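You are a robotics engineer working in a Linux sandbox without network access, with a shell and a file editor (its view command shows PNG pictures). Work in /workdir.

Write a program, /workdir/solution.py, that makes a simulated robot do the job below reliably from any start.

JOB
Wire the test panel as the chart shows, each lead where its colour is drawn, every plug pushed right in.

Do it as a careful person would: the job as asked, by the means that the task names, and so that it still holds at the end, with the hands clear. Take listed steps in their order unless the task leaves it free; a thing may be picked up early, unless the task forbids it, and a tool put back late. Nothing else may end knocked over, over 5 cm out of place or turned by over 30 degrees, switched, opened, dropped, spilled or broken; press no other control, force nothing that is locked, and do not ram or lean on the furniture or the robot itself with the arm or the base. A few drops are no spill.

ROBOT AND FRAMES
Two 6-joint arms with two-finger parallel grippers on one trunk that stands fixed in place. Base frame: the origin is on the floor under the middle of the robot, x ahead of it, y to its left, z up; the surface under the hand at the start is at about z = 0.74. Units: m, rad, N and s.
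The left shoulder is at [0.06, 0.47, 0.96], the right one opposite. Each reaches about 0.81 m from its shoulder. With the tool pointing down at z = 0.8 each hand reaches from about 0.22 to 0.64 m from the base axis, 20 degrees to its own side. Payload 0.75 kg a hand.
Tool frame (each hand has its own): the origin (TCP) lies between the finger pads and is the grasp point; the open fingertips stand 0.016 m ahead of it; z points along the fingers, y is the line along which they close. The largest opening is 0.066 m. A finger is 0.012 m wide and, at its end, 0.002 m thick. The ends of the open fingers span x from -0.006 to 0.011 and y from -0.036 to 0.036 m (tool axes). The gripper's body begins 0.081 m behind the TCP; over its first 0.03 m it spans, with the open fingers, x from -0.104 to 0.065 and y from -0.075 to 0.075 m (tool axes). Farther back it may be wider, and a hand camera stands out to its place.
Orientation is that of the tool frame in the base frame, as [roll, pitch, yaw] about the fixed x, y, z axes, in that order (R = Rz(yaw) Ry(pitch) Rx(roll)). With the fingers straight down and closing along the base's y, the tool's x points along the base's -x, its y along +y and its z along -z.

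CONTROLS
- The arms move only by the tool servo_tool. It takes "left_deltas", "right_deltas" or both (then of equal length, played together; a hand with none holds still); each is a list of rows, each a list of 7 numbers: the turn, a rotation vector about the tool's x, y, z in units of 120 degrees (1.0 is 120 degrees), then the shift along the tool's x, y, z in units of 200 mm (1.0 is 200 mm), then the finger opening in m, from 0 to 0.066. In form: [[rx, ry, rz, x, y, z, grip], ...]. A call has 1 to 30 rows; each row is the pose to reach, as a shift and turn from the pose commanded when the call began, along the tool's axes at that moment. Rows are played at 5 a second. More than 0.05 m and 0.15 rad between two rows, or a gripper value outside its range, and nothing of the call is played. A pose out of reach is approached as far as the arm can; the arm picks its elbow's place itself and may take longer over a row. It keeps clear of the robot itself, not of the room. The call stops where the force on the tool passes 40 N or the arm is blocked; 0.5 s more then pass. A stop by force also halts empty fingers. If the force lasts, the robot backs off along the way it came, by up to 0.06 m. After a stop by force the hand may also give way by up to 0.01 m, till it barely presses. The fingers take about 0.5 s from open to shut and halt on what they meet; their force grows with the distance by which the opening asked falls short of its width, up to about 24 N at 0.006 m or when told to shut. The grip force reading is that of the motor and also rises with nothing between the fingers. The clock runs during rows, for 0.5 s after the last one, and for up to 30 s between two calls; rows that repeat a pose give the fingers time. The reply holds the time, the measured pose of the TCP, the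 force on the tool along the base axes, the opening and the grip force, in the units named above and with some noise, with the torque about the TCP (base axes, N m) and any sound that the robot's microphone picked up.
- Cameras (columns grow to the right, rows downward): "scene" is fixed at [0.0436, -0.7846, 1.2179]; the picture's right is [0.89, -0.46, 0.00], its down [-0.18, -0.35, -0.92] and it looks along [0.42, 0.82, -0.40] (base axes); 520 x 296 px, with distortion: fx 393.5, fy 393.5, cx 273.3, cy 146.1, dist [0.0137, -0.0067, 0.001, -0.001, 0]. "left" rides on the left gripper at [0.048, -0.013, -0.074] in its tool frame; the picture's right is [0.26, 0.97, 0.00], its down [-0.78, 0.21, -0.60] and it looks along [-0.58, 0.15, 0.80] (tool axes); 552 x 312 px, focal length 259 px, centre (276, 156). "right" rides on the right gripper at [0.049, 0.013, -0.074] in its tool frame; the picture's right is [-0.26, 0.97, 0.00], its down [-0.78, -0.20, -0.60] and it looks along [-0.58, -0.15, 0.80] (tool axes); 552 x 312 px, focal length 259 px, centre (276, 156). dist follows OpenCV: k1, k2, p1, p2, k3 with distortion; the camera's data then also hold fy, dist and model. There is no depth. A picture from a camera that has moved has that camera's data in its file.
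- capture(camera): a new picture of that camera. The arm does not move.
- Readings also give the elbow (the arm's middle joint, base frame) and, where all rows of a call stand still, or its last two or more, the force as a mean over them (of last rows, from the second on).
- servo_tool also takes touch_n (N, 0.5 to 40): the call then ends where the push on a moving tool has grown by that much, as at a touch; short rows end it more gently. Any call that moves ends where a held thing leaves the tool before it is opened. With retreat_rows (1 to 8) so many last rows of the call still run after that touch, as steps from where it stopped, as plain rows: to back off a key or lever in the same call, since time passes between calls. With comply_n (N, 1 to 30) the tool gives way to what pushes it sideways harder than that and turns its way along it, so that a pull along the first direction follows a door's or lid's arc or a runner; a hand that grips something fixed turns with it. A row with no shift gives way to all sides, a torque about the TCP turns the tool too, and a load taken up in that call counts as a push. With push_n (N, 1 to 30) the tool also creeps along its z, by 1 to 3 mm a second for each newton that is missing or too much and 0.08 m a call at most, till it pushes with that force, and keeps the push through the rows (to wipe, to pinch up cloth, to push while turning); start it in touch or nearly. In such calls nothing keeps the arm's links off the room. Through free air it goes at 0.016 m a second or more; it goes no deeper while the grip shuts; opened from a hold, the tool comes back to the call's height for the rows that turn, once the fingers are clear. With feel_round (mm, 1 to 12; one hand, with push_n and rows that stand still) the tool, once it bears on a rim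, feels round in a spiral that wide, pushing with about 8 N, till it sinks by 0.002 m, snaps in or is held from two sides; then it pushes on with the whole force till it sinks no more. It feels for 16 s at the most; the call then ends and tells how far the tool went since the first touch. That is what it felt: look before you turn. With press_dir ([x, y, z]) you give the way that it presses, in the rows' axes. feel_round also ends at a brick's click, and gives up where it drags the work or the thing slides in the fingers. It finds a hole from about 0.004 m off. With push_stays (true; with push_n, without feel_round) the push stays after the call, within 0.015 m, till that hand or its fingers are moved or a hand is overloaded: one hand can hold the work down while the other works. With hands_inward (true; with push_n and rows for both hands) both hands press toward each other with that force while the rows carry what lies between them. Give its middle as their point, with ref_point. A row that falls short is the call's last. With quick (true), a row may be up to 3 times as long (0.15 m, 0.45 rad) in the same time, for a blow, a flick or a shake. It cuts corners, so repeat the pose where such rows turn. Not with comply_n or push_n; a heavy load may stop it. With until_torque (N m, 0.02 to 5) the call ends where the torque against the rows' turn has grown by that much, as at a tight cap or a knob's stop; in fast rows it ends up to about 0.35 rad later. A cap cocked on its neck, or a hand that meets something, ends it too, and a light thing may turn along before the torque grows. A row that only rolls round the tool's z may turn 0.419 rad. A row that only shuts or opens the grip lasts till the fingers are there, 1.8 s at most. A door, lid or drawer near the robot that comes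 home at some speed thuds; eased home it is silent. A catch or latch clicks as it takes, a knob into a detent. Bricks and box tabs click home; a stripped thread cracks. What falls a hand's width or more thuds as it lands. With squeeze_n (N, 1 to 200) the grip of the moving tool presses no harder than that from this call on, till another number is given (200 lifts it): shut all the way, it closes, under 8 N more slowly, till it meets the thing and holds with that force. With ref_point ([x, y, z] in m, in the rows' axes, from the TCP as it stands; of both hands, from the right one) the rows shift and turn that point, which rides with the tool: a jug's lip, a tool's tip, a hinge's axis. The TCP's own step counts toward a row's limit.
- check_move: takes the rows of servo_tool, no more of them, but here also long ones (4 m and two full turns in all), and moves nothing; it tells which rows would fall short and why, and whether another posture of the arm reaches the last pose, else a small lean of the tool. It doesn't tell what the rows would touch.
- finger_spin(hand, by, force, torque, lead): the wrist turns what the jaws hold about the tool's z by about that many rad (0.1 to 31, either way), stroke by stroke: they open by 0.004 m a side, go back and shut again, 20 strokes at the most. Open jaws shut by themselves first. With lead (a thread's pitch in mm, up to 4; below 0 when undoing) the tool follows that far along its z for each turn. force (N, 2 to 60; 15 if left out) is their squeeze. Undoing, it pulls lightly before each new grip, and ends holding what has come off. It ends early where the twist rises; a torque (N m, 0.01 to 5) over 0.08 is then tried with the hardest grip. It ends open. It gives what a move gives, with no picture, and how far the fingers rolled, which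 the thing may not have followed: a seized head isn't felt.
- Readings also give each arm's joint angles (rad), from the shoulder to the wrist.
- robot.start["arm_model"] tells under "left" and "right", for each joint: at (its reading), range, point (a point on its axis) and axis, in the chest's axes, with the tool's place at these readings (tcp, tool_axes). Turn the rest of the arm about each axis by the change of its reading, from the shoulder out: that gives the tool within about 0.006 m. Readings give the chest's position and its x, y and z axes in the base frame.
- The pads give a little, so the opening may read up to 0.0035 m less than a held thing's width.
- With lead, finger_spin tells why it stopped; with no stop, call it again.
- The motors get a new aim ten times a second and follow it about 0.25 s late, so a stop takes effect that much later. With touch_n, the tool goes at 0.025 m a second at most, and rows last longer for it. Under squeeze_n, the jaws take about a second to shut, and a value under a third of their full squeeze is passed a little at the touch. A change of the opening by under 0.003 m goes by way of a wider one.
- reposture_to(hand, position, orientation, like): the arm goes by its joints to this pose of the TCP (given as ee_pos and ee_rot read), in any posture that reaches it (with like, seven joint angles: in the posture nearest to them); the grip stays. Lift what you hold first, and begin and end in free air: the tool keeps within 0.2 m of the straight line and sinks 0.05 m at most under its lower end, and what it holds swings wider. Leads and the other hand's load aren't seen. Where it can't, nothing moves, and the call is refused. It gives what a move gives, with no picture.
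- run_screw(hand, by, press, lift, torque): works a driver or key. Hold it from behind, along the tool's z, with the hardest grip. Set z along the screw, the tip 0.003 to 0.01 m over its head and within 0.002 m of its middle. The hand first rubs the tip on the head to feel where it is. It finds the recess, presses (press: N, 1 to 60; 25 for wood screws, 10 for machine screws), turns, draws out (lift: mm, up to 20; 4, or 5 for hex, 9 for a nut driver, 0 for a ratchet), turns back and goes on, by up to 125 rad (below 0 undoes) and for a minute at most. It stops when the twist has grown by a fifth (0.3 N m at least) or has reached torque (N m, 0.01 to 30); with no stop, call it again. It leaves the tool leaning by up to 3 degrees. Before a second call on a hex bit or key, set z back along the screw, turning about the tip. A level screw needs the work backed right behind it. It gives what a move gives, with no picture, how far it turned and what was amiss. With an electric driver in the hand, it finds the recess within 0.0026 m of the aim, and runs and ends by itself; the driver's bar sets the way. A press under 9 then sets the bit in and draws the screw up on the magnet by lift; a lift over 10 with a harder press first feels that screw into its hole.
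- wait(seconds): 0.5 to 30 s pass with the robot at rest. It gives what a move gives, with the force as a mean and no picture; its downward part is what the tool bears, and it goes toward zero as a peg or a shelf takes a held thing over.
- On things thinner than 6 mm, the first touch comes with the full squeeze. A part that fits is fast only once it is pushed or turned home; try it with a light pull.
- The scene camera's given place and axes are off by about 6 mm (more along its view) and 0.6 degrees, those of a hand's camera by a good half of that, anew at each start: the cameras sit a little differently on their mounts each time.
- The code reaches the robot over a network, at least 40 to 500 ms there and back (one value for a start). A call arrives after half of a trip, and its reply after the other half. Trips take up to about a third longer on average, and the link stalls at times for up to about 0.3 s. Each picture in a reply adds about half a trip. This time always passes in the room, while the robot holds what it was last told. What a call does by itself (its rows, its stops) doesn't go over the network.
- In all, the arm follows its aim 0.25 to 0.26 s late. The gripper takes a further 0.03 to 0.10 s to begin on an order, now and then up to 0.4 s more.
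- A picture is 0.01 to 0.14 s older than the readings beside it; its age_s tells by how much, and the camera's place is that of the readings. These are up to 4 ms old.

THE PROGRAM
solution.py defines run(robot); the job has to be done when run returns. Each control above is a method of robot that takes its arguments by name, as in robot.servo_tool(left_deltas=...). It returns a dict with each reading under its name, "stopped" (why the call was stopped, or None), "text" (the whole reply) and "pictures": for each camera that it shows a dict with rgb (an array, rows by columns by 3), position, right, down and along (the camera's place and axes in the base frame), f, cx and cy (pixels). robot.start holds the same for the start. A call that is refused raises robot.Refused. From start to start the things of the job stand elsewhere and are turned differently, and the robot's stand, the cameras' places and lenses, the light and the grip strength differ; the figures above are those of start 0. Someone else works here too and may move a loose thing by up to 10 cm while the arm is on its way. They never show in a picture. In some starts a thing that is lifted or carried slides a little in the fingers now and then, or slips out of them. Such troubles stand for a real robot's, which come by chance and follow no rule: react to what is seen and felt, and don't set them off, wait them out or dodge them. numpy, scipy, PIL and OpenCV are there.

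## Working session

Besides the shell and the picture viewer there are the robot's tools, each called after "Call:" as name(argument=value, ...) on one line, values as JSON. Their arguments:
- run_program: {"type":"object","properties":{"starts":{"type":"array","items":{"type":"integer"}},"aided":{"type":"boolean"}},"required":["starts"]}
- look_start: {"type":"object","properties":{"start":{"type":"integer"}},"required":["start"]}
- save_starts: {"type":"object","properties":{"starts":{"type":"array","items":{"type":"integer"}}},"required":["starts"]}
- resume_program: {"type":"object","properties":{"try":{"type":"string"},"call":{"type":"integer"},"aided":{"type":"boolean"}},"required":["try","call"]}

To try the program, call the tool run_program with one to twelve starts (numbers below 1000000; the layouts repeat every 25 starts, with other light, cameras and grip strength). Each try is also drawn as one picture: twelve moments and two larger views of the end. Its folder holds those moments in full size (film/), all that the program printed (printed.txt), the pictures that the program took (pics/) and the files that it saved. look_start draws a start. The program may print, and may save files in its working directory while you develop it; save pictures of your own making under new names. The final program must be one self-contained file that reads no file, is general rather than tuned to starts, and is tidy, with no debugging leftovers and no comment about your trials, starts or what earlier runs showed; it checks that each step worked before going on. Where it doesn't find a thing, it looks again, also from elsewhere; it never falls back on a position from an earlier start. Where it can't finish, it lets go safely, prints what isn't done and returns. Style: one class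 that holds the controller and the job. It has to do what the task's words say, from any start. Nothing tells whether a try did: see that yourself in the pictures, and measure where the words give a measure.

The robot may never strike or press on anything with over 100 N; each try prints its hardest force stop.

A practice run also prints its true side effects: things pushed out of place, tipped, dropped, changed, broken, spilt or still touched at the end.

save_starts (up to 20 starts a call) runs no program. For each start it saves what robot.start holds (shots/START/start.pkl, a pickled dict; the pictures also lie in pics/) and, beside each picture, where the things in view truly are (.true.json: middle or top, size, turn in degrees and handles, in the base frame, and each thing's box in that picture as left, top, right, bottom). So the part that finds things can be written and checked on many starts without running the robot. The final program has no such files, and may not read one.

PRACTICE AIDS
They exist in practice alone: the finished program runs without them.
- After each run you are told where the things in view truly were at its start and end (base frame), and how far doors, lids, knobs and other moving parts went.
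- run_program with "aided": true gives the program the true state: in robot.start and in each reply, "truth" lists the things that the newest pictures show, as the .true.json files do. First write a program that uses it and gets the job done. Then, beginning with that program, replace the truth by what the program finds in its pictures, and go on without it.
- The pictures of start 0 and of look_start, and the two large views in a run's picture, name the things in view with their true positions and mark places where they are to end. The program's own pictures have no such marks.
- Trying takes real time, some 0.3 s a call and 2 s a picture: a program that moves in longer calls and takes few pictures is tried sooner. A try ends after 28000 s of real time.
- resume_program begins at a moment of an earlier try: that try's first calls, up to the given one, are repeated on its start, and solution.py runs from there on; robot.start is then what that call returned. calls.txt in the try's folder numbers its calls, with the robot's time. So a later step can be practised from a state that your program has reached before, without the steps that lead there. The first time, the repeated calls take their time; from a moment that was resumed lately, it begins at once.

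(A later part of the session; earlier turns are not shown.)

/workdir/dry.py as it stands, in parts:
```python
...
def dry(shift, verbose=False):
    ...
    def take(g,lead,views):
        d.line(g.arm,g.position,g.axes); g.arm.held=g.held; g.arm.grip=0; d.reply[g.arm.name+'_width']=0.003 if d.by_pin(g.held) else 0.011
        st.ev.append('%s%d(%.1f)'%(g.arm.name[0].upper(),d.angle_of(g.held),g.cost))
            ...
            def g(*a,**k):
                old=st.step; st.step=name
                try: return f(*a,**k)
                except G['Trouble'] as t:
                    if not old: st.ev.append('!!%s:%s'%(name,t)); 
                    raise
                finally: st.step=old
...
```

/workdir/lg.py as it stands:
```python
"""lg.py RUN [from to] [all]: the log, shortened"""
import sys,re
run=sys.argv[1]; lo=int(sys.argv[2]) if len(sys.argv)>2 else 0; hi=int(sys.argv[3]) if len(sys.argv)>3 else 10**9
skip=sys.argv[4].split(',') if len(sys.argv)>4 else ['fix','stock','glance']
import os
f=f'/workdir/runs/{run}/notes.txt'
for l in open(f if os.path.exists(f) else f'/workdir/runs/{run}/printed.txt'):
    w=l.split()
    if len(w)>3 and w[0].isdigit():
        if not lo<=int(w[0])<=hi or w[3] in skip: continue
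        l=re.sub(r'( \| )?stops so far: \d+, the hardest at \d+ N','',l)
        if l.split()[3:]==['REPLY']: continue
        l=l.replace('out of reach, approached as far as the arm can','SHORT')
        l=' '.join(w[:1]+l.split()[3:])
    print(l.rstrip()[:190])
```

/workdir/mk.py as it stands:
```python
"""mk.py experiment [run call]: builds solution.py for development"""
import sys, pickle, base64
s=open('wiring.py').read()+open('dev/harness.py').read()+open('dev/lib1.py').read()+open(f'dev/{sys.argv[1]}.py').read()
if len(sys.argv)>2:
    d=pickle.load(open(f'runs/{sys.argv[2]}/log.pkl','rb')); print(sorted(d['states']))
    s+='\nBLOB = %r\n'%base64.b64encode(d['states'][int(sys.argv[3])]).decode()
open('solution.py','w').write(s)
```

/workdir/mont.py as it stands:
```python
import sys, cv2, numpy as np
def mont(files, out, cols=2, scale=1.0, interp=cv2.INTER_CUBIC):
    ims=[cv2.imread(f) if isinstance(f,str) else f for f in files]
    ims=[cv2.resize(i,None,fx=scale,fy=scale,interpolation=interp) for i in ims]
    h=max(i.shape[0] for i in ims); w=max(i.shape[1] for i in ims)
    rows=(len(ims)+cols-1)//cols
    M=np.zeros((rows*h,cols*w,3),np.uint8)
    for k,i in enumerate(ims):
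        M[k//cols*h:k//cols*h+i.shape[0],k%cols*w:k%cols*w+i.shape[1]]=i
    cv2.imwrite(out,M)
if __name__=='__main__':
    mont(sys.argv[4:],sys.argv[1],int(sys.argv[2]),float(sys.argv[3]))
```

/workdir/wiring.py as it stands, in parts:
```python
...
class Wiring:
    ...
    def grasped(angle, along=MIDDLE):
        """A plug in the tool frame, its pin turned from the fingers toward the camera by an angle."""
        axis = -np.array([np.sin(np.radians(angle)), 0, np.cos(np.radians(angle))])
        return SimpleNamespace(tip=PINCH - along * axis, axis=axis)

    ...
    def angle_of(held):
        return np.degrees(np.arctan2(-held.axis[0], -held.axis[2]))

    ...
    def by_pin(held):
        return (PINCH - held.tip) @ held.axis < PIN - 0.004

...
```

```bash
cd /workdir && python - <<'E'
s=open('dry.py').read()
s=s.replace("g.arm.held=g.held; g.arm.grip=0; d.reply[g.arm.name+'_width']=0.003 if d.by_pin(g.held) else 0.011","g.held=d.grasped(d.angle_of(g),g.along); g.arm.held=g.held; g.arm.grip=0; d.reply[g.arm.name+'_width']=0.003 if d.by_pin(g.held) else 0.011")
open('dry.py','w').write(s)
E
(python dry.py 1 > /tmp/d1.txt 2>&1 &) ; python dry.py 7; sleep 3; cat /tmp/d1.txt; python mk.py job
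```

```text
(5, 12) L52(0.4) hang[20 29 -6] R44(0.5) L>5@-20(0.3) R>12@20(0.3) 52s 
(3, 4) L45(0.4) hang[ 9 37 -6] R44(1.4) L>3@-15(0.3) R>4@30(1.1) 62s 
(0, 6) R45(4.2) hang[  8 -37  -5] L44(0.6) hang[ 7 38 -6] R85(0.3) L>0@-60(0.4) L29(0.5) L>6@-5(0.3) 97s ['gap 0.008 let_go']
(1, 2) R45(4.2) hang[  8 -37  -5] L44(1.2) hang[ 7 38 -6] R85(0.3) L>1@30(1.0) L29(0.9) L>2@-25(0.7) 97s ['gap 0.008 let_go']
(9, 15) L45(0.5) hang[ 9 37 -6] R44(0.3) L>9@-10(0.4) R>15@35(0.1) 58s 
(7, 16) L45(1.0) hang[ 9 37 -6] R44(0.5) L>7@-5(0.9) R>16@25(0.3) 60s 
(8, 17) L52(1.6) hang[20 29 -6] R44(0.8) L>8@-15(1.4) R>17@20(0.6) 59s 
(11, 14) R45(1.6) hang[  8 -37  -5] L44(0.6) R>11@90(1.5) L>14@-10(0.4) 53s 
(10, 13) R45(2.0) hang[  8 -37  -5] L44(0.8) R>10@30(1.8) L>13@-70(0.6) 56s 
shift (0.05, 0.1) sim 597.6 cpu 42
(5, 12) R45(0.6) hang[ 10 -36  -5] L85(0.3) R>5@10(0.4) R29(0.5) R>12@15(0.3) 82s ['gap 0.008 let_go']
(3, 4) L45(0.4) hang[11 36 -6] R44(1.1) L>3@-25(0.2) R>4@-25(1.2) 64s 
(0, 6) R45(0.3) hang[ 10 -36  -5] L44(0.6) L>0@-10(0.4) R>6@35(0.1) 57s 
(1, 2) R45(0.7) hang[ 10 -36  -5] L44(1.0) L>2@-20(0.7) R>1@30(0.8) 57s 
(9, 15) L45(0.4) hang[11 36 -6] R44(0.5) L>9@-25(0.3) R>15@25(0.3) 61s 
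(7, 16) L45(1.0) hang[11 36 -6] R44(0.6) L>7@-15(0.8) R>16@20(0.4) 63s 
(8, 17) L45(1.4) hang[11 36 -6] R44(0.9) L>8@-20(1.2) R>17@80(0.7) 57s 
(11, 14) R45(1.7) hang[ 10 -36  -5] L44(0.6) R>11@90(1.5) L>14@-20(0.3) 60s 
(10, 13) R45(2.2) hang[ 10 -36  -5] L44(0.9) R>10@-30(2.0) L>13@-20(0.6) 65s 
shift (0, 0) sim 568.8 cpu 44
```

Call:
run_program(starts=[0,8,21,2], aided=true)

```text
start 0: the program ran to its end; ended at 220 s after 104 calls; force stops 0; side effects: yellow lead a is still touched; picture: runs/035_start0/film.png
truly, at the start (base frame, m): red test lead middle [0.37, -0.336, 0.754]; red test plug middle [0.35, -0.24, 0.757], turned -97.0 degrees; red test plug middle [0.39, -0.24, 0.757], turned -86.0 degrees; orange test lead middle [0.45, 0.276, 0.754]; orange test plug middle [0.43, 0.18, 0.757], turned -96.0 degrees; orange test plug middle [0.47, 0.18, 0.757], turned -84.0 degrees; yellow test lead middle [0.292, -0.066, 0.754]; yellow test plug middle [0.272, 0.03, 0.757], turned -72.0 degrees; yellow test plug middle [0.312, 0.03, 0.757], turned -106.0 degrees; black test lead middle [0.53, -0.336, 0.754]; black test plug middle [0.51, -0.24, 0.757], turned -106.0 degrees; black test plug middle [0.55, -0.24, 0.757], turned -57.0 degrees; pink test lead middle [0.29, 0.276, 0.754]; pink test plug middle [0.27, 0.18, 0.757], turned -116.0 degrees; pink test plug middle [0.31, 0.18, 0.757], turned -57.0 degrees; blue test lead middle [0.53, 0.276, 0.754]
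truly, at the end (base frame, m): red test lead middle [0.37, -0.336, 0.754]; red test plug middle [0.35, -0.24, 0.757], turned -97.0 degrees; red test plug middle [0.39, -0.24, 0.757], turned -86.0 degrees; orange test lead middle [0.45, 0.276, 0.754]; yellow test lead middle [0.353, -0.012, 1.069]; yellow test plug middle [0.335, 0.017, 1.159], turned -141.0 degrees; yellow test plug middle [0.372, -0.012, 0.901], turned -76.0 degrees; black test lead middle [0.53, -0.336, 0.754]; black test plug middle [0.51, -0.24, 0.757], turned -106.0 degrees; black test plug middle [0.55, -0.24, 0.757], turned -57.0 degrees; pink test lead middle [0.29, 0.276, 0.754]; pink test plug middle [0.27, 0.18, 0.757], turned -116.0 degrees; pink test plug middle [0.31, 0.18, 0.757], turned -57.0 degrees; blue test lead middle [0.53, 0.276, 0.754]; green test lead middle [0.29, -0.336, 0.754]; green test plug middle [0.27, -0.24, 0.757], turned -106.0 degrees
SEATED [] troubles 2
aborted

start 8: the program ran to its end; ended at 378 s after 276 calls; force stops 0; side effects: black lead a is still touched; black lead b is still touched; picture: runs/035_start8/film.png
truly, at the start (base frame, m): red test lead middle [0.42, -0.386, 0.754]; red test plug middle [0.4, -0.29, 0.757], turned -97.0 degrees; red test plug middle [0.44, -0.29, 0.757], turned -86.0 degrees; orange test lead middle [0.5, 0.226, 0.754]; orange test plug middle [0.48, 0.13, 0.757], turned -96.0 degrees; orange test plug middle [0.52, 0.13, 0.757], turned -84.0 degrees; yellow test lead middle [0.342, -0.116, 0.754]; yellow test plug middle [0.322, -0.02, 0.757], turned -72.0 degrees; yellow test plug middle [0.362, -0.02, 0.757], turned -106.0 degrees; black test lead middle [0.58, -0.386, 0.754];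 black test plug middle [0.56, -0.29, 0.757], turned -106.0 degrees; black test plug middle [0.6, -0.29, 0.757], turned -57.0 degrees; pink test lead middle [0.34, 0.226, 0.754]; pink test plug middle [0.32, 0.13, 0.757], turned -116.0 degrees; pink test plug middle [0.36, 0.13, 0.757], turned -57.0 degrees; blue test lead middle [0.58, 0.226, 0.754]
truly, at the end (base frame, m): red test lead middle [0.42, -0.386, 0.754]; red test plug middle [0.4, -0.29, 0.757], turned -97.0 degrees; red test plug middle [0.44, -0.29, 0.757], turned -86.0 degrees; orange test lead middle [0.5, 0.226, 0.754]; orange test plug middle [0.48, 0.13, 0.757], turned -96.0 degrees; orange test plug middle [0.52, 0.13, 0.757], turned -84.0 degrees; yellow test lead middle [0.539, -0.224, 0.81]; yellow test plug middle [0.489, -0.194, 0.803], turned 130.0 degrees; yellow test plug middle [0.545, -0.194, 0.803], turned -123.0 degrees; black test lead middle [0.415, -0.005, 0.96]; black test plug middle [0.383, -0.068, 0.948], turned -123.0 degrees; black test plug middle [0.38, 0.065, 0.946], turned -28.0 degrees; pink test lead middle [0.34, 0.226, 0.754]; pink test plug middle [0.32, 0.13, 0.757], turned -116.0 degrees; pink test plug middle [0.36, 0.13, 0.757], turned -57.0 degrees; blue test lead middle [0.58, 0.226, 0.754]
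SEATED [5, 12] troubles 2
aborted

start 21: the program ran to its end; ended at 335 s after 182 calls; force stops 0; side effects: red lead a is still touched; picture: runs/035_start21/film.png
truly, at the start (base frame, m): red test lead middle [0.42, -0.236, 0.754]; red test plug middle [0.4, -0.14, 0.757], turned -97.0 degrees; red test plug middle [0.44, -0.14, 0.757], turned -86.0 degrees; orange test lead middle [0.5, 0.376, 0.754]; orange test plug middle [0.48, 0.28, 0.757], turned -96.0 degrees; orange test plug middle [0.52, 0.28, 0.757], turned -84.0 degrees; yellow test lead middle [0.342, 0.034, 0.754]; yellow test plug middle [0.322, 0.13, 0.757], turned -72.0 degrees; yellow test plug middle [0.362, 0.13, 0.757], turned -106.0 degrees; black test lead middle [0.58, -0.236, 0.754]; black test plug middle [0.56, -0.14, 0.757], turned -106.0 degrees; black test plug middle [0.6, -0.14, 0.757], turned -57.0 degrees; pink test lead middle [0.34, 0.376, 0.754]; pink test plug middle [0.32, 0.28, 0.757], turned -116.0 degrees; pink test plug middle [0.36, 0.28, 0.757], turned -57.0 degrees; blue test lead middle [0.58, 0.376, 0.754]
truly, at the end (base frame, m): red test lead middle [0.391, -0.015, 1.075]; red test plug middle [0.361, -0.014, 1.152], turned -76.0 degrees; red test plug middle [0.375, -0.03, 0.916], turned 67.0 degrees; orange test lead middle [0.5, 0.376, 0.754]; orange test plug middle [0.48, 0.28, 0.757], turned -96.0 degrees; orange test plug middle [0.52, 0.28, 0.757], turned -84.0 degrees; yellow test lead middle [0.522, -0.036, 0.889]; yellow test plug middle [0.545, -0.044, 0.803], turned 152.0 degrees; yellow test plug middle [0.489, -0.044, 0.803], turned -10.0 degrees; black test lead middle [0.58, -0.236, 0.754]; black test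 plug middle [0.56, -0.14, 0.757], turned -106.0 degrees; black test plug middle [0.6, -0.14, 0.757], turned -57.0 degrees; pink test lead middle [0.34, 0.376, 0.754]; pink test plug middle [0.32, 0.28, 0.757], turned -116.0 degrees; pink test plug middle [0.36, 0.28, 0.757], turned -57.0 degrees; blue test lead middle [0.58, 0.376, 0.754]
SEATED [5, 12] troubles 2
aborted

start 2: the program ran to its end; ended at 310 s after 241 calls; force stops 0; side effects: yellow lead b is still touched; picture: runs/035_start2/film.png
truly, at the start (base frame, m): red test lead middle [0.37, -0.236, 0.754]; red test plug middle [0.35, -0.14, 0.757], turned -97.0 degrees; red test plug middle [0.39, -0.14, 0.757], turned -86.0 degrees; orange test lead middle [0.45, 0.376, 0.754]; orange test plug middle [0.43, 0.28, 0.757], turned -96.0 degrees; orange test plug middle [0.47, 0.28, 0.757], turned -84.0 degrees; yellow test lead middle [0.292, 0.034, 0.754]; yellow test plug middle [0.272, 0.13, 0.757], turned -72.0 degrees; yellow test plug middle [0.312, 0.13, 0.757], turned -106.0 degrees; black test lead middle [0.53, -0.236, 0.754]; black test plug middle [0.51, -0.14, 0.757], turned -106.0 degrees; black test plug middle [0.55, -0.14, 0.757], turned -57.0 degrees; pink test lead middle [0.29, 0.376, 0.754]; pink test plug middle [0.27, 0.28, 0.757], turned -116.0 degrees; pink test plug middle [0.31, 0.28, 0.757], turned -57.0 degrees; blue test lead middle [0.53, 0.376, 0.754]
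truly, at the end (base frame, m): red test lead middle [0.37, -0.236, 0.754]; red test plug middle [0.35, -0.14, 0.757], turned -116.0 degrees; red test plug middle [0.39, -0.14, 0.757], turned -108.0 degrees; orange test lead middle [0.45, 0.376, 0.754]; orange test plug middle [0.43, 0.28, 0.757], turned -80.0 degrees; orange test plug middle [0.47, 0.28, 0.757], turned -70.0 degrees; yellow test lead middle [0.477, -0.079, 0.808]; yellow test plug middle [0.496, -0.043, 0.803], turned 140.0 degrees; yellow test plug middle [0.434, -0.045, 0.816], turned -84.0 degrees; black test lead middle [0.53, -0.236, 0.754]; black test plug middle [0.51, -0.14, 0.757], turned -123.0 degrees; black test plug middle [0.55, -0.14, 0.757], turned -72.0 degrees; pink test lead middle [0.29, 0.376, 0.754]; pink test plug middle [0.27, 0.28, 0.757], turned -104.0 degrees; pink test plug middle [0.31, 0.28, 0.757], turned -49.0 degrees; blue test lead middle [0.53, 0.376, 0.754]
SEATED [5] troubles 2
aborted
```

```bash
cd /workdir && python lg.py 035_start0 48 400 fix,stock,glance,PLACES,share,found | cut -c1-150; echo; python lg.py 035_start21 48 400 fix,stock,glance,PLACES,share,found | cut -c1-150
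```

```text
52 MARK stock
57 pick (5, 12) right 0.6956 45 [-0.0092 0.6923 -0.7216]
60 plug [0.2743 0.0287 0.7567] [0.0132 -0.9999 -0] [0.3926] 0.8825 [-0.2539 1.118 -0.5922] miss [-17.3 -0.5 44.8]
62 plug [0.2742 0.0307 0.7567] [0.0124 -0.9999 -0] [0.6762] 0.8831 [-0 2 0] miss [-5.9 -0.4 15.5]
64 plug [0.2739 0.0307 0.7567] [0.0105 -0.9999 -0] [0.7329] 0.913 [-0.3465 0.0323 0] miss [-2.7 -2.9 0.9]
66 plug [0.2742 0.0307 0.7567] [0.011 -0.9999 -0] [0.7058] 0.898 [0.3162 0.0275 0] miss [-2.7 -2.8 0.6]
68 plug [0.2742 0.0307 0.7567] [0.0107 -0.9999 -0] [0.7237] 0.9016 [0.0059 -0.0035 0] miss [-2.7 -2.8 0.6]
69 width 0.0109
71 hold [22.3 -0.3 31] 47.07 [0.4412] was [20.2 -0 32.1] 44.79 4.126
71 MARK (5, 12)
77 in air [([0.391, -0.007, 0.902], [0.0, 0.0, 1.0], [0.91, 0.92])]
77 air grasp left 0.2625 85 [0.9771 0.1924 -0.0914]
80 TROUBLE a plug is not where it was seen
84 MARK (5, 12)
90 in air [([0.374, -0.01, 0.901], [-0.12, -0.04, 0.99], [0.92, 0.91]), ([0.381, 0.01, 0.897], [-0.25, -0.52, 0.82], [0.21, 0.81])]
90 air grasp left 0.271 85 [-0.6095 -0.7691 -0.1924]
92 plug [0.3749 -0.0092 0.902] [-0.1133 -0.062 0.9916] [0.5475] 0.9226 [1.118 1.071 0.606] miss [0.5 1.7 46.4]
94 plug [0.3755 -0.0088 0.9029] [-0.0954 -0.0205 0.9952] [0.6945] 0.8349 [0.5872 0.3506 0.9023] miss [-6.2 3 12.6]
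96 plug [0.3754 -0.0087 0.9028] [-0.1155 -0.0506 0.992] [0.7243] 0.7791 [-0.0951 0.1311 -0.1424] miss [-3.3 1.7 -2.4]
98 plug [0.3756 -0.0087 0.9038] [-0.1217 -0.0555 0.991] [0.6239] 0.737 [0.2637 0.0371 1.059] miss [-3.8 1.6 -2.9]
100 plug [0.3758 -0.0087 0.9036] [-0.1264 -0.0648 0.9899] [0.6678] 0.7544 [0.114 -0.0399 -0.266] miss [-2.9 1.2 -3.2]
101 TROUBLE the fingers did not get round a plug

50 MARK stock
55 pick (5, 12) left 0.352 52 [0.012 0.6319 -0.7749]
57 plug [0.3225 0.1253 0.7578] [-0.0031 -1 -0] [0.7143] 0.9212 [0.4566 0.353 -1.048] miss [-14.4 1.4 45.5]
59 plug [0.3224 0.125 0.7578] [0.0002 -1 -0] [0.8282] 0.9118 [-0.1207 -0.2626 0] miss [-3 -2.5 19.2]
61 plug [0.3224 0.1249 0.7578] [0.0031 -1 -0] [0.7564] 0.8883 [-0.0289 -0.119 0] miss [2.2 -0.2 2.3]
63 plug [0.3225 0.125 0.7578] [-0.0206 -0.9998 0] [0.6533] 0.8817 [0.1247 0.0428 0] miss [2.1 -0.2 2.2]
65 plug [0.3225 0.1248 0.7578] [-0.0063 -1 0] [0.7477] 0.885 [0.0303 -0.151 0] miss [2 -0.2 2]
66 width 0.0108
68 hold [28.6 -0.1 29.3] 54.05 [0.601] was [27.6 0 30.9] 52.29 1.604
68 MARK (5, 12)
74 in air [([0.406, -0.013, 0.909], [0.06, -0.06, 1.0], [0.9, 0.89]), ([0.421, 0.005, 0.892], [-0.29, -0.42, 0.86], [0.81, 0.25])]
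74 air grasp right 0.5187 44 [0.6599 0.3157 -0.6818]
76 plug [0.4059 -0.0131 0.9092] [0.0671 -0.0628 0.9958] [0.7371] 0.8956 [-0.2779 -0.4696 0.1376] miss [0.7 -0.3 48.6]
78 plug [0.4051 -0.0136 0.9099] [0.0633 -0.0632 0.996] [0.7408] 0.9062 [-0.8088 -0.4957 0.7109] miss [1 2 13.2]
80 plug [0.4053 -0.0134 0.9098] [0.0717 -0.0627 0.9955] [0.7274] 0.9137 [0.241 0.1879 -0.1458] miss [0.2423 -0.0037 -0.6481]
81 width 0.011
82 hold [25.2 -0.3 30.5] 41.22 [0.6275] was [24.2 0 29.8] 43.97 4.318
82 MARK (5, 12)
82 insert 5 left -25
85 hold [28.7 -0.2 28.9] 54.19 [0.5465] was [28.6 -0.1 29.3] 54.05 0.317
88 hold [28.8 -0.3 28.5] 53.98 [0.6069] was [28.7 -0.2 28.9] 54.19 0.3868
88 stereo [28.2 -0.2 29.8] 52.73 [0.4738 0.4887] moved [-0.5254 0.0212 0.9187]
94 hover [0.6 -1.3 3.8] 0.578 0.8182
95 dip [-0 0.4 -3.7] [-5.6, 9.0, 3.8]
97 hold [28.2 0 29.5] 52.77 [0.465] was [28.2 -0.2 29.8] 52.73 0.3572
97 push 0 [1.6 -0.7 -5.3] [-3.0, 2.3, 6.3]
99 hold [28.5 0.1 28.8] 54.03 [0.4678] was [28.2 -0.2 29.8] 52.73 0.7643
99 push 3 [1.5 -0.6 -9.5] [-2.8, 1.5, 11.3]
101 hold [28 0.2 29.8] 53.44 [0.4969] was [28.2 -0.2 29.8] 52.73 0.6748
101 push 7 [1.7 -0.7 -11] [-4.2, 5.4, 17.9]
102 REPLY heard: snap
102 push 11 [0.5 0.1 -17.6] [-2.6, 2.9, 21.3]
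105 MARK (5, 12)
105 insert 12 right 15
108 hold [27.5 -0.1 30.2] 45.51 [0.4703] was [25.2 -0.3 30.5] 41.22 6.467
111 hold [27.7 -0 30.1] 46.17 [0.495] was [27.5 -0.1 30.2] 45.51 0.37
111 stereo [27.5 -0 31.2] 46.99 [0.4925 0.3694] moved [-0.0869 0.0606 0.9511]
112 hover [1.4 1.7 7.1] 0.4151 0.5
113 dip [-1.5 -0.3 -3.5] [-4.5, -5.3, 3.8]
115 hold [27.5 -0.1 30.5] 46.08 [0.5725] was [27.5 -0 31.2] 46.99 0.7038
115 push 0 [-0.5 0.3 -8.9] [-3.4, -2.7, 8.0]
116 REPLY heard: snap
116 push 3 [-0.7 0.6 -14.2] [-3.2, -1.4, 9.1]
117 push 7 [0.1 0.5 -15.8] [-11.1, -11.3, 18.0]
118 push 11 [0.1 0.5 -15.8] [0.0, 1.7, 14.7]
121 MARK (5, 12)
127 pick (1, 2) right 4.175 45 [0.0085 0.7101 -0.704]
129 plug [0.4367 -0.1439 0.7578] [-0.0151 -0.9999 -0] [0.5804] 0.8922 [0.9 2.5 -1.9] miss [-21 2.4 47.4]
131 plug [0.436 -0.143 0.7578] [-0.0015 -1 0] [0.5116] 0.8746 [-0.7446 0.8727 0] miss [-7.2 -1.1 13.8]
133 plug [0.4363 -0.1432 0.7578] [0.003 -1 0] [0.5068] 0.8549 [0.2681 -0.2441 0] miss [-2.8 -1.6 0.3]
135 plug [0.4363 -0.1432 0.7578] [0.0058 -1 0] [0.5989] 0.8494 [0.0848 0.0244 0] miss [-3.2 -2.4 -0.2]
137 plug [0.4364 -0.1432 0.7578] [0.0002 -1 0] [0.5118] 0.8866 [0.0176 -0.032 0] miss [-3.2 -2.3 -0.1]
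138 width 0.011
140 hold [21.2 -0.1 30.1] 43.29 [0.5411] was [19.7 -0 31.4] 44.59 2.726
140 MARK (1, 2)
146 in air [([0.403, -0.012, 0.922], [0.04, -0.05, 1.0], [0.88, 0.97]), ([0.411, -0.03, 0.92], [-0.12, 0.58, 0.8], [0.53, 0.38])]
146 air grasp left 0.5552 44 [0.5581 -0.4343 -0.707]
148 plug [0.4026 -0.0124 0.922] [0.0741 -0.089 0.9933] [0.7261] 0.8915 [-0.4362 -0.0845 0.1325] miss [-2.6 1.7 46.5]
150 plug [0.4021 -0.0121 0.9225] [0.076 -0.0893 0.9931] [0.7907] 0.9304 [-0.5097 0.2671 0.4765] miss [-0.1 1.5 13]
152 plug [0.402 -0.012 0.9228] [0.0664 -0.0813 0.9945] [0.7447] 0.9022 [-0.0095 0.1105 0.3145] miss [2.1 0.6 -0.7]
154 plug [0.4022 -0.0117 0.9225] [0.0741 -0.0853 0.9936] [0.7448] 0.8764 [0.1816 0.31 -0.2701] miss [2 0.8 -0.8]
155 width 0.0112
156 hold [27.1 -0.1 32.9] 42.37 [0.5896] was [25.9 0 29.8] 43.67 8.187
156 MARK (1, 2)
165 in air [([0.415, -0.055, 0.927], [0.76, -0.19, 0.62], [0.45, 0.41])]
165 air grasp right 0.1386 85 [0.5304 -0.1298 -0.8377]
167 TROUBLE a plug is not where it was seen
171 MARK (1, 2)
177 in air [([0.446, -0.071, 0.939], [0.73, 0.1, 0.68], [0.47, 0.43])]
177 air grasp right 0.1907 85 [0.6072 0.0863 -0.7899]
179 TROUBLE a plug is not where it was seen
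```

```bash
cd /workdir && python lg.py 035_start8 48 400 fix,stock,glance,PLACES,share,found,MARK | cut -c1-140
```

```text
56 pick (5, 12) right 0.5889 45 [0.0218 0.6745 -0.7379]
58 plug [0.3634 -0.0206 0.7555] [-0.0041 -1 -0] [0.7157] 0.5683 [-0.4448 1.048 -0.8195] miss [-15 -1.2 48.3]
60 plug [0.3639 -0.0203 0.7555] [-0.0035 -1 -0] [0.8017] 0.6893 [0.4477 0.3058 0] miss [-5 -2.4 14.9]
62 plug [0.3637 -0.0205 0.7555] [-0.0057 -1 -0] [0.7784] 0.789 [-0.1048 -0.1532 0] miss [-1.8 -3.5 1.4]
64 plug [0.3638 -0.0205 0.7555] [-0.0016 -1 -0] [0.7847] 0.8135 [0.0186 -0.0532 0] miss [-1.7 -1.9 1]
65 width 0.0108
67 hold [23.5 0.2 30.6] 48.62 [0.5313] was [22.2 -0 31.6] 47.31 2.816
73 in air [([0.399, -0.019, 0.912], [0.19, 0.31, 0.93], [0.79, 0.79]), ([0.411, 0.013, 0.902], [-0.1, -0.54, 0.83], [0.38, 0.53])]
73 air grasp left 0.2549 85 [0.8993 0.248 -0.3603]
76 plug [0.4012 -0.0104 0.9094] [0.2912 0.0984 0.9516] [0.6467] 0.8019 [1.8 8.6 -2.6] miss [1.8 15.2 54.2]
78 plug [0.3982 -0.0122 0.9085] [0.2414 0.036 0.9698] [0.65] 0.8356 [-2.9 -1.8 -0.8] miss [-1.1 -0.1 12.5]
80 plug [0.3986 -0.0121 0.9084] [0.1567 -0.0035 0.9876] [0.7105] 0.9048 [0.3393 0.148 -0.173] miss [1.5 0.8 2.7]
82 plug [0.3988 -0.0119 0.9086] [0.1288 -0.0184 0.9915] [0.712] 0.8987 [0.201 0.1384 0.2706] miss [-0.8 0.8 1.7]
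83 width 0.0027
84 hold [6.7 -0.3 14.5] 71.21 [0.2019] was [8 0 12.8] 73.89 1.337
84 insert 5 right 55
87 hold [24.6 -0.2 29.1] 52.73 [0.539] was [23.5 0.2 30.6] 48.62 1.473
90 hold [25 -0.2 28.7] 54.15 [0.5423] was [24.6 -0.2 29.1] 52.73 0.5378
90 stereo [24.8 -0.3 28.9] 53.39 [0.5045 0.4255] moved [0.1376 -0.0518 -0.2053]
91 hover [1.9 0.4 7.6] 0.3562 0.5
92 dip [0.1 -0.3 -3.1] [-2.2, -1.2, 5.6]
94 hold [27.6 -0.1 27.8] 55.05 [0.3491] was [24.8 -0.3 28.9] 53.39 6.835
94 push 0 [-2 -2.3 -10.7] [-3.6, -1.8, 7.5]
96 hold [24.1 -0.6 28.4] 55.09 [0.3845] was [27.6 -0.1 27.8] 55.05 9.185
96 push 3 [1.9 1.6 -11] [-6.0, -3.3, 11.5]
97 REPLY heard: snap
97 push 7 [1.6 1.4 -16.1] [-1.4, -1.2, 16.3]
98 push 11 [1.4 1.3 -16.1] [5.8, 1.8, 10.7]
106 in air [([0.463, -0.092, 0.913], [0.35, -0.27, 0.9], [0.77, 0.65]), ([0.446, -0.058, 0.898], [0.28, -0.76, 0.58], [0.73, 0.33])]
106 air grasp right 0.9532 30 [-0.4736 0.6623 -0.5806]
108 plug [0.4619 -0.0908 0.911] [0.2984 -0.2862 0.9105] [0.4269] 0.7495 [-1.3 1.7 -2.1] miss [-2.8 2.2 47.2]
110 plug [0.4633 -0.0923 0.9112] [0.3024 -0.2959 0.9061] [0.3127] 0.6341 [1.399 -1.489 0.2899] miss [-2.3 -0.1 12.6]
112 plug [0.4635 -0.0923 0.9104] [0.3102 -0.3077 0.8995] [0.376] 0.7075 [0.1894 0.0349 -0.7937] miss [0.013 -0.7713 -0.2557]
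113 width 0.0113
114 hold [18 0.1 32.9] 28.14 [0.4281] was [17.7 0 34.8] 28.45 2.503
117 insert 12 right 55
119 hold [16.3 -0.1 32] 20.78 [0.4737] was [18 0.1 32.9] 28.14 4.928
122 hold [15.9 -0.1 32.1] 19.63 [0.6149] was [16.3 -0.1 32] 20.78 0.8484
122 stereo [15.9 -0.2 32.1] 19.49 [0.623 0.1697] moved [-0.4072 -0.0786 0.1588]
125 hover [1 0.6 4.8] 0.3215 0.6273
126 dip [-0.1 -0.3 -2.2] [-1.8, -0.9, 5.6]
130 hold [17.5 0.3 30.7] 23.29 [0.483] was [15.9 -0.2 32.1] 19.49 3.502
130 stereo [17.8 0.4 29.9] 23.78 [0.5099 0.1092] moved [0.34 0.1095 -0.7271]
140 hover [2.1 1.7 7.3] 0.513 1.073
141 dip [0.6 1.1 1.7] [-4.1, -2.2, 7.3]
145 hold [16 -0 32] 19.8 [0.5535] was [17.5 0.3 30.7] 23.29 3.088
145 stereo [16 -0 32.1] 19.75 [0.563 0.1588] moved [-0.039 -0.0001 0.061]
153 hover [1.6 0.2 5.2] 0.6435 0.9455
154 dip [-0.4 -0.4 -2.9] [-5.4, -4.1, 3.3]
156 hold [17.4 0.2 31.5] 22.54 [0.5351] was [16 -0 32.1] 19.75 2.899
156 push 0 [-0.6 -0.6 -9.3] [0.3, -0.8, 7.5]
158 hold [17.4 0.2 31.6] 22.76 [0.5324] was [16 -0 32.1] 19.75 3.025
158 push 3 [-1.4 -1.3 -10.9] [-8.2, -5.0, 12.2]
159 REPLY heard: snap
159 push 7 [-0.7 -0.6 -15] [7.2, 2.9, 6.8]
160 push 11 [0.1 -0.2 -17] [-2.3, -2.3, 21.5]
169 pick (0, 6) right 0.2299 45 [0.0631 0.5278 -0.847]
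171 plug [0.5628 -0.2912 0.7561] [-0.0249 -0.9875 0.1559] [0.4695] 0.8925 [1.46 0.224 -0.8428] miss [-14.9 2.9 46.9]
173 plug [0.5627 -0.2907 0.7555] [0.0277 -0.9996 0] [0.6591] 0.8729 [-0.1 0.493 -0.588] miss [-6 -0.3 12.8]
175 plug [0.5627 -0.2909 0.7555] [0.0104 -0.9999 0] [0.6383] 0.8608 [0.0126 -0.2416 0] miss [-2.8 -1.7 1.3]
177 plug [0.5628 -0.2909 0.7555] [0.0116 -0.9999 0] [0.5996] 0.8585 [0.1173 -0.0078 0] miss [-2.9 -2.3 0.9]
179 plug [0.5628 -0.2909 0.7555] [0.0117 -0.9999 0] [0.6342] 0.8368 [-0.0472 0.0836 0] miss [-2.9 -2.2 1]
180 width 0.0112
182 hold [24.9 -0.1 28.5] 53.11 [0.481] was [23.2 -0 29.3] 53.72 3.726
188 in air [([0.42, 0.003, 0.901], [-0.13, -0.09, 0.99], [1.0, 0.91])]
188 air grasp left 0.4548 44 [0.0994 -0.6919 -0.7151]
190 plug [0.4274 0.0143 0.9004] [-0.0742 -0.0724 0.9946] [0.4051] 0.6809 [7 11.4 -1] miss [2.3 11.5 43.5]
192 plug [0.4223 0.0115 0.8979] [-0.0423 -0.0374 0.9984] [0.6291] 0.8704 [-5.1 -2.8 -2.5] miss [0.6 -2.9 19.3]
194 plug [0.4222 0.0118 0.8979] [-0.0392 -0.0468 0.9981] [0.6743] 0.8489 [-0.0175 0.2129 -0.0019] miss [-0.6152 -0.6857 -0.1668]
195 width 0.0113
196 hold [25.5 -0.2 28.3] 47.38 [0.4083] was [23.1 0 30.6] 43.31 4.756
196 insert 0 right 25
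199 hold [25.7 0.2 27.6] 56.02 [0.687] was [24.9 -0.1 28.5] 53.11 1.477
202 hold [25.6 0.1 27.7] 55.74 [0.6239] was [25.7 0.2 27.6] 56.02 0.169
202 no stereo [False, True]
214 hover [1 1.9 5.1] 1.01 1.2
215 dip [1.05 1.288 0.1771] [-6.7, -7.3, 8.7]
219 hold [26.1 0.2 27] 57.18 [0.5786] was [25.7 0.2 27.6] 56.02 0.8666
219 no stereo [False, True]
223 hover [0.7 0.8 4] 0.1577 0.6909
224 dip [0.1559 -0.0996 -0.0103] [-2.6, -2.3, 5.7]
228 hold [25.7 0.2 27.6] 55.98 [0.6172] was [25.7 0.2 27.6] 56.02 0.01918
228 no stereo [False, True]
231 hover [0.6 0.2 3.1] 0.4188 0.6273
232 dip [-0.4425 0.1623 -0.3254] [-4.6, -5.9, 6.2]
236 hold [25.7 0.1 27.6] 56.07 [0.6136] was [25.7 0.2 27.6] 56.02 0.03794
236 no stereo [False, True]
238 hover [1.6 2.5 7] 0.506 0.5636
239 dip [0.5094 0.9555 0.3445] [-3.4, -4.0, 6.2]
243 hold [25.8 0.2 27.4] 56.27 [0.635] was [25.7 0.2 27.6] 56.02 0.2588
243 no stereo [False, True]
244 hover [-0.3 0.5 6] 0.4967 0.5
245 dip [-2.4 0.1 -2.1] [-2.7, -3.9, 4.8]
249 hold [25.2 0.2 28.3] 54.85 [0.6237] was [25.7 0.2 27.6] 56.02 0.6551
249 no stereo [False, True]
253 hover [1.2 0.2 4.3] 0.1359 0.6909
254 dip [0.8989 -0.3261 0.7639] [-2.6, -2.9, 5.9]
258 hold [25.8 0.2 27.6] 56.13 [0.5983] was [25.7 0.2 27.6] 56.02 0.2839
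258 no stereo [False, True]
260 hover [0.4 1.9 6.2] 0.229 0.5636
261 dip [0.4575 1.073 0.2346] [-5.1, -6.5, 6.4]
265 hold [25.2 0.1 28.2] 54.87 [0.5776] was [25.7 0.2 27.6] 56.02 0.6589
265 no stereo [False, True]
266 hover [0.3 0.7 6.1] 0.3641 0.5
267 dip [-0.4509 0.0297 0.0791] [-2.8, -3.3, 5.0]
268 TROUBLE a plug did not go into its socket
273 TROUBLE the right arm cannot reach [0.38 0. 0.917]
```

```bash
cd /workdir && python lg.py 035_start2 66 400 fix,stock,glance,PLACES,share,found,MARK,hold | cut -c1-140; python off.py 035_start21 3 1 163-179 180 181 && cp v/a.png v/b.png; python off.py 035_start8 3 1 201 202 269 270 271 84
```

```text
72 in air [([0.36, -0.002, 0.907], [0.26, -0.44, 0.86], [0.44, 0.64]), ([0.367, -0.011, 0.915], [-0.35, 0.34, 0.87], [0.23, 0.74])]
72 air grasp right 0.4705 44 [0.4743 0.0464 -0.8791]
75 TROUBLE a plug is not where it was seen
85 in air [([0.354, -0.016, 0.904], [0.01, -0.01, 1.0], [0.79, 0.84]), ([0.362, -0.023, 0.909], [-0.61, 0.58, 0.54], [0.23, 0.82])]
85 air grasp right 0.6164 44 [-0.1504 0.7456 -0.6492]
87 plug [0.354 -0.0153 0.9037] [0.0266 -0.0265 0.9993] [0.6904] 0.8457 [-0.1988 0.2259 -0.4981] miss [8.2 0.1 52.8]
89 plug [0.3539 -0.0161 0.9039] [0.0212 -0.0334 0.9992] [0.7008] 0.8738 [-0.1253 -0.7649 0.2836] miss [3.6 -1.6 15.4]
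91 plug [0.3537 -0.0165 0.9039] [0.0235 -0.0443 0.9987] [0.6456] 0.8866 [-0.1173 -0.3582 0.0043] miss [0.9 0.3 -1.6]
92 width 0.011
93 insert 5 left -30
99 stereo [24.9 -0.3 32.3] 45.83 [0.544 0.3329] moved [-1.5 -0.5 1.3]
102 hover [0.7 -0.5 3.8] 0.3174 0.6273
103 dip [-0.5 0.5 -3.8] [-1.9, 3.7, 4.4]
105 push 0 [0.2 -0.3 -8.7] [0.0, -0.6, 5.4]
107 push 3 [0.1 -0.3 -11.4] [-6.1, 6.6, 11.4]
108 REPLY heard: snap
108 push 7 [0.7 0.3 -16.4] [-3.2, 3.2, 17.1]
109 push 11 [0.6 0.4 -16.3] [-1.0, 1.4, 11.0]
112 insert 12 right 5
117 stereo [26.6 -0.8 31.7] 43.42 [0.3308 0.2648] moved [-0.154 -0.6191 0.7732]
120 hover [0.7 0.7 5.1] 0.48 0.6273
121 dip [-0.9 -2.5 -6.1] [-1.6, -2.9, 2.3]
123 push 0 [1.3 0.4 -7.3] [0.9, 3.2, 3.7]
125 push 3 [4.7 0.7 -6.6] [1.7, 1.6, 8.3]
129 stereo [20.3 -0.6 27.6] 37.47 [0.2937 0.1102] moved [0.7 -0.6 -1.5]
132 hover [0.5 1 5.7] 0.5171 0.6273
133 dip [-0.8 -1.4 -4.9] [-1.3, -3.6, 2.8]
135 push 0 [1.4 -1 -8.8] [0.3, 2.3, 3.2]
137 push 3 [1.5 -1.1 -10.7] [-5.2, -7.6, 9.2]
139 push 7 [4.8 -0.2 -9.3] [-3.6, -3.6, 21.3]
143 stereo [16.1 -0.7 22.8] 36.41 [0.3224 0.1015] moved [1.8 -0.9 -1.5]
148 hover [0.8 0.7 2.4] 0.4598 0.7545
149 dip [0.4 -2.1 -6.2] [-2.0, -4.2, 2.7]
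151 push 0 [2.7 -0.9 -9.4] [0.3, 2.7, 7.6]
153 push 3 [3 -0.4 -9.3] [-6.2, -9.2, 14.5]
155 push 7 [3.2 -0.3 -9.4] [-8.3, -11.5, 23.2]
156 push 11 [3.1 -0.4 -9.6] [-5.9, -6.8, 32.6]
157 push 14 [3.2 -0.4 -9.7] [-12.8, -16.6, 33.0]
161 stereo [14.9 0.3 23.8] 34.68 [0.3061 0.0802] moved [0.5646 0.1304 -0.5509]
164 hover [0.8 1.1 2.8] 0.2753 0.6273
165 dip [0.7 -0.7 -4.7] [-0.2, -2.5, 2.7]
167 push 0 [2 -0 -9.3] [0.7, 1.3, 7.1]
169 push 3 [2.3 0.4 -9.4] [-3.7, -3.2, 15.5]
171 push 7 [2.6 0.5 -9.4] [-7.4, -8.4, 25.2]
172 push 11 [2 0.4 -9.1] [-10.1, -12.3, 30.5]
173 push 14 [2.1 0.6 -9.2] [-7.7, -8.0, 34.9]
177 stereo [13.1 -0.5 25.4] 29.38 [0.3128 0.1102] moved [-1.187 -0.7242 1.014]
181 hover [0.1 0.5 3.4] 0.4925 0.6909
182 dip [-1.3 -1.5 -6] [-2.8, -4.1, 2.3]
184 push 0 [1.6 -0.5 -9.3] [-0.1, 2.4, 4.5]
186 push 3 [1.9 -0.2 -9.3] [-2.5, -2.4, 15.3]
188 push 7 [2.7 0.6 -9.4] [-5.1, -4.0, 22.0]
189 push 11 [2.7 0.6 -9.3] [-11.1, -13.5, 26.8]
190 push 14 [2.7 1 -9.4] [-4.2, -1.5, 34.8]
194 stereo [14.7 0.4 26.1] 34.51 [0.2828 0.1125] moved [0.045 0.0706 -0.0534]
196 hover [1.8 0.6 5.7] 0.3889 0.5636
197 dip [-0.1 -1.9 -6] [-2.6, -4.2, 1.8]
199 push 0 [2.3 -0.9 -9.2] [0.4, 2.2, 3.3]
201 push 3 [3.3 0.7 -9.4] [-6.5, -10.2, 11.1]
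203 push 7 [3.4 0.7 -9.4] [-7.3, -10.5, 23.2]
204 push 11 [3.2 0.9 -9.4] [-5.7, -3.5, 31.9]
205 push 14 [3 0.7 -9.6] [-10.8, -12.1, 33.5]
209 stereo [12.1 0.3 27.4] 30.18 [0.3484 0.0625] moved [-0.1669 0.0295 0.5273]
212 hover [0.5 1.9 4.6] 0.1051 0.6273
213 dip [-1.6 -1.4 -6.6] [-3.7, -3.6, 1.7]
215 push 0 [1.4 -0.3 -10] [0.6, 1.2, 3.4]
217 push 3 [1.6 -0.2 -10.5] [-4.7, -4.5, 13.9]
219 push 7 [2.5 0.7 -10.5] [-4.4, -2.6, 23.3]
220 push 11 [1.9 0.7 -10.7] [-9.4, -13.0, 29.3]
221 push 14 [1.9 0.7 -10.7] [-13.4, -16.2, 33.7]
225 stereo [12.2 0.4 28.6] 28.86 [0.2682 0.1362] moved [-0 0.1 1.8]
228 hover [0.3 -0.2 2.5] 0.3567 0.6273
229 dip [-0.5 -2.4 -6.6] [-2.7, -5.5, 2.5]
231 push 0 [0.8 -0.2 -11.4] [1.2, 1.2, 3.5]
233 push 3 [0.9 -0.3 -12] [-1.2, -1.0, 13.3]
235 push 7 [1.3 0.1 -12.1] [-6.2, -7.1, 21.8]
236 push 11 [0.9 -0 -12] [-11.3, -15.1, 26.5]
237 push 14 [1.1 0.3 -12.1] [-7.2, -9.7, 31.9]
238 TROUBLE a plug did not go into its socket
```

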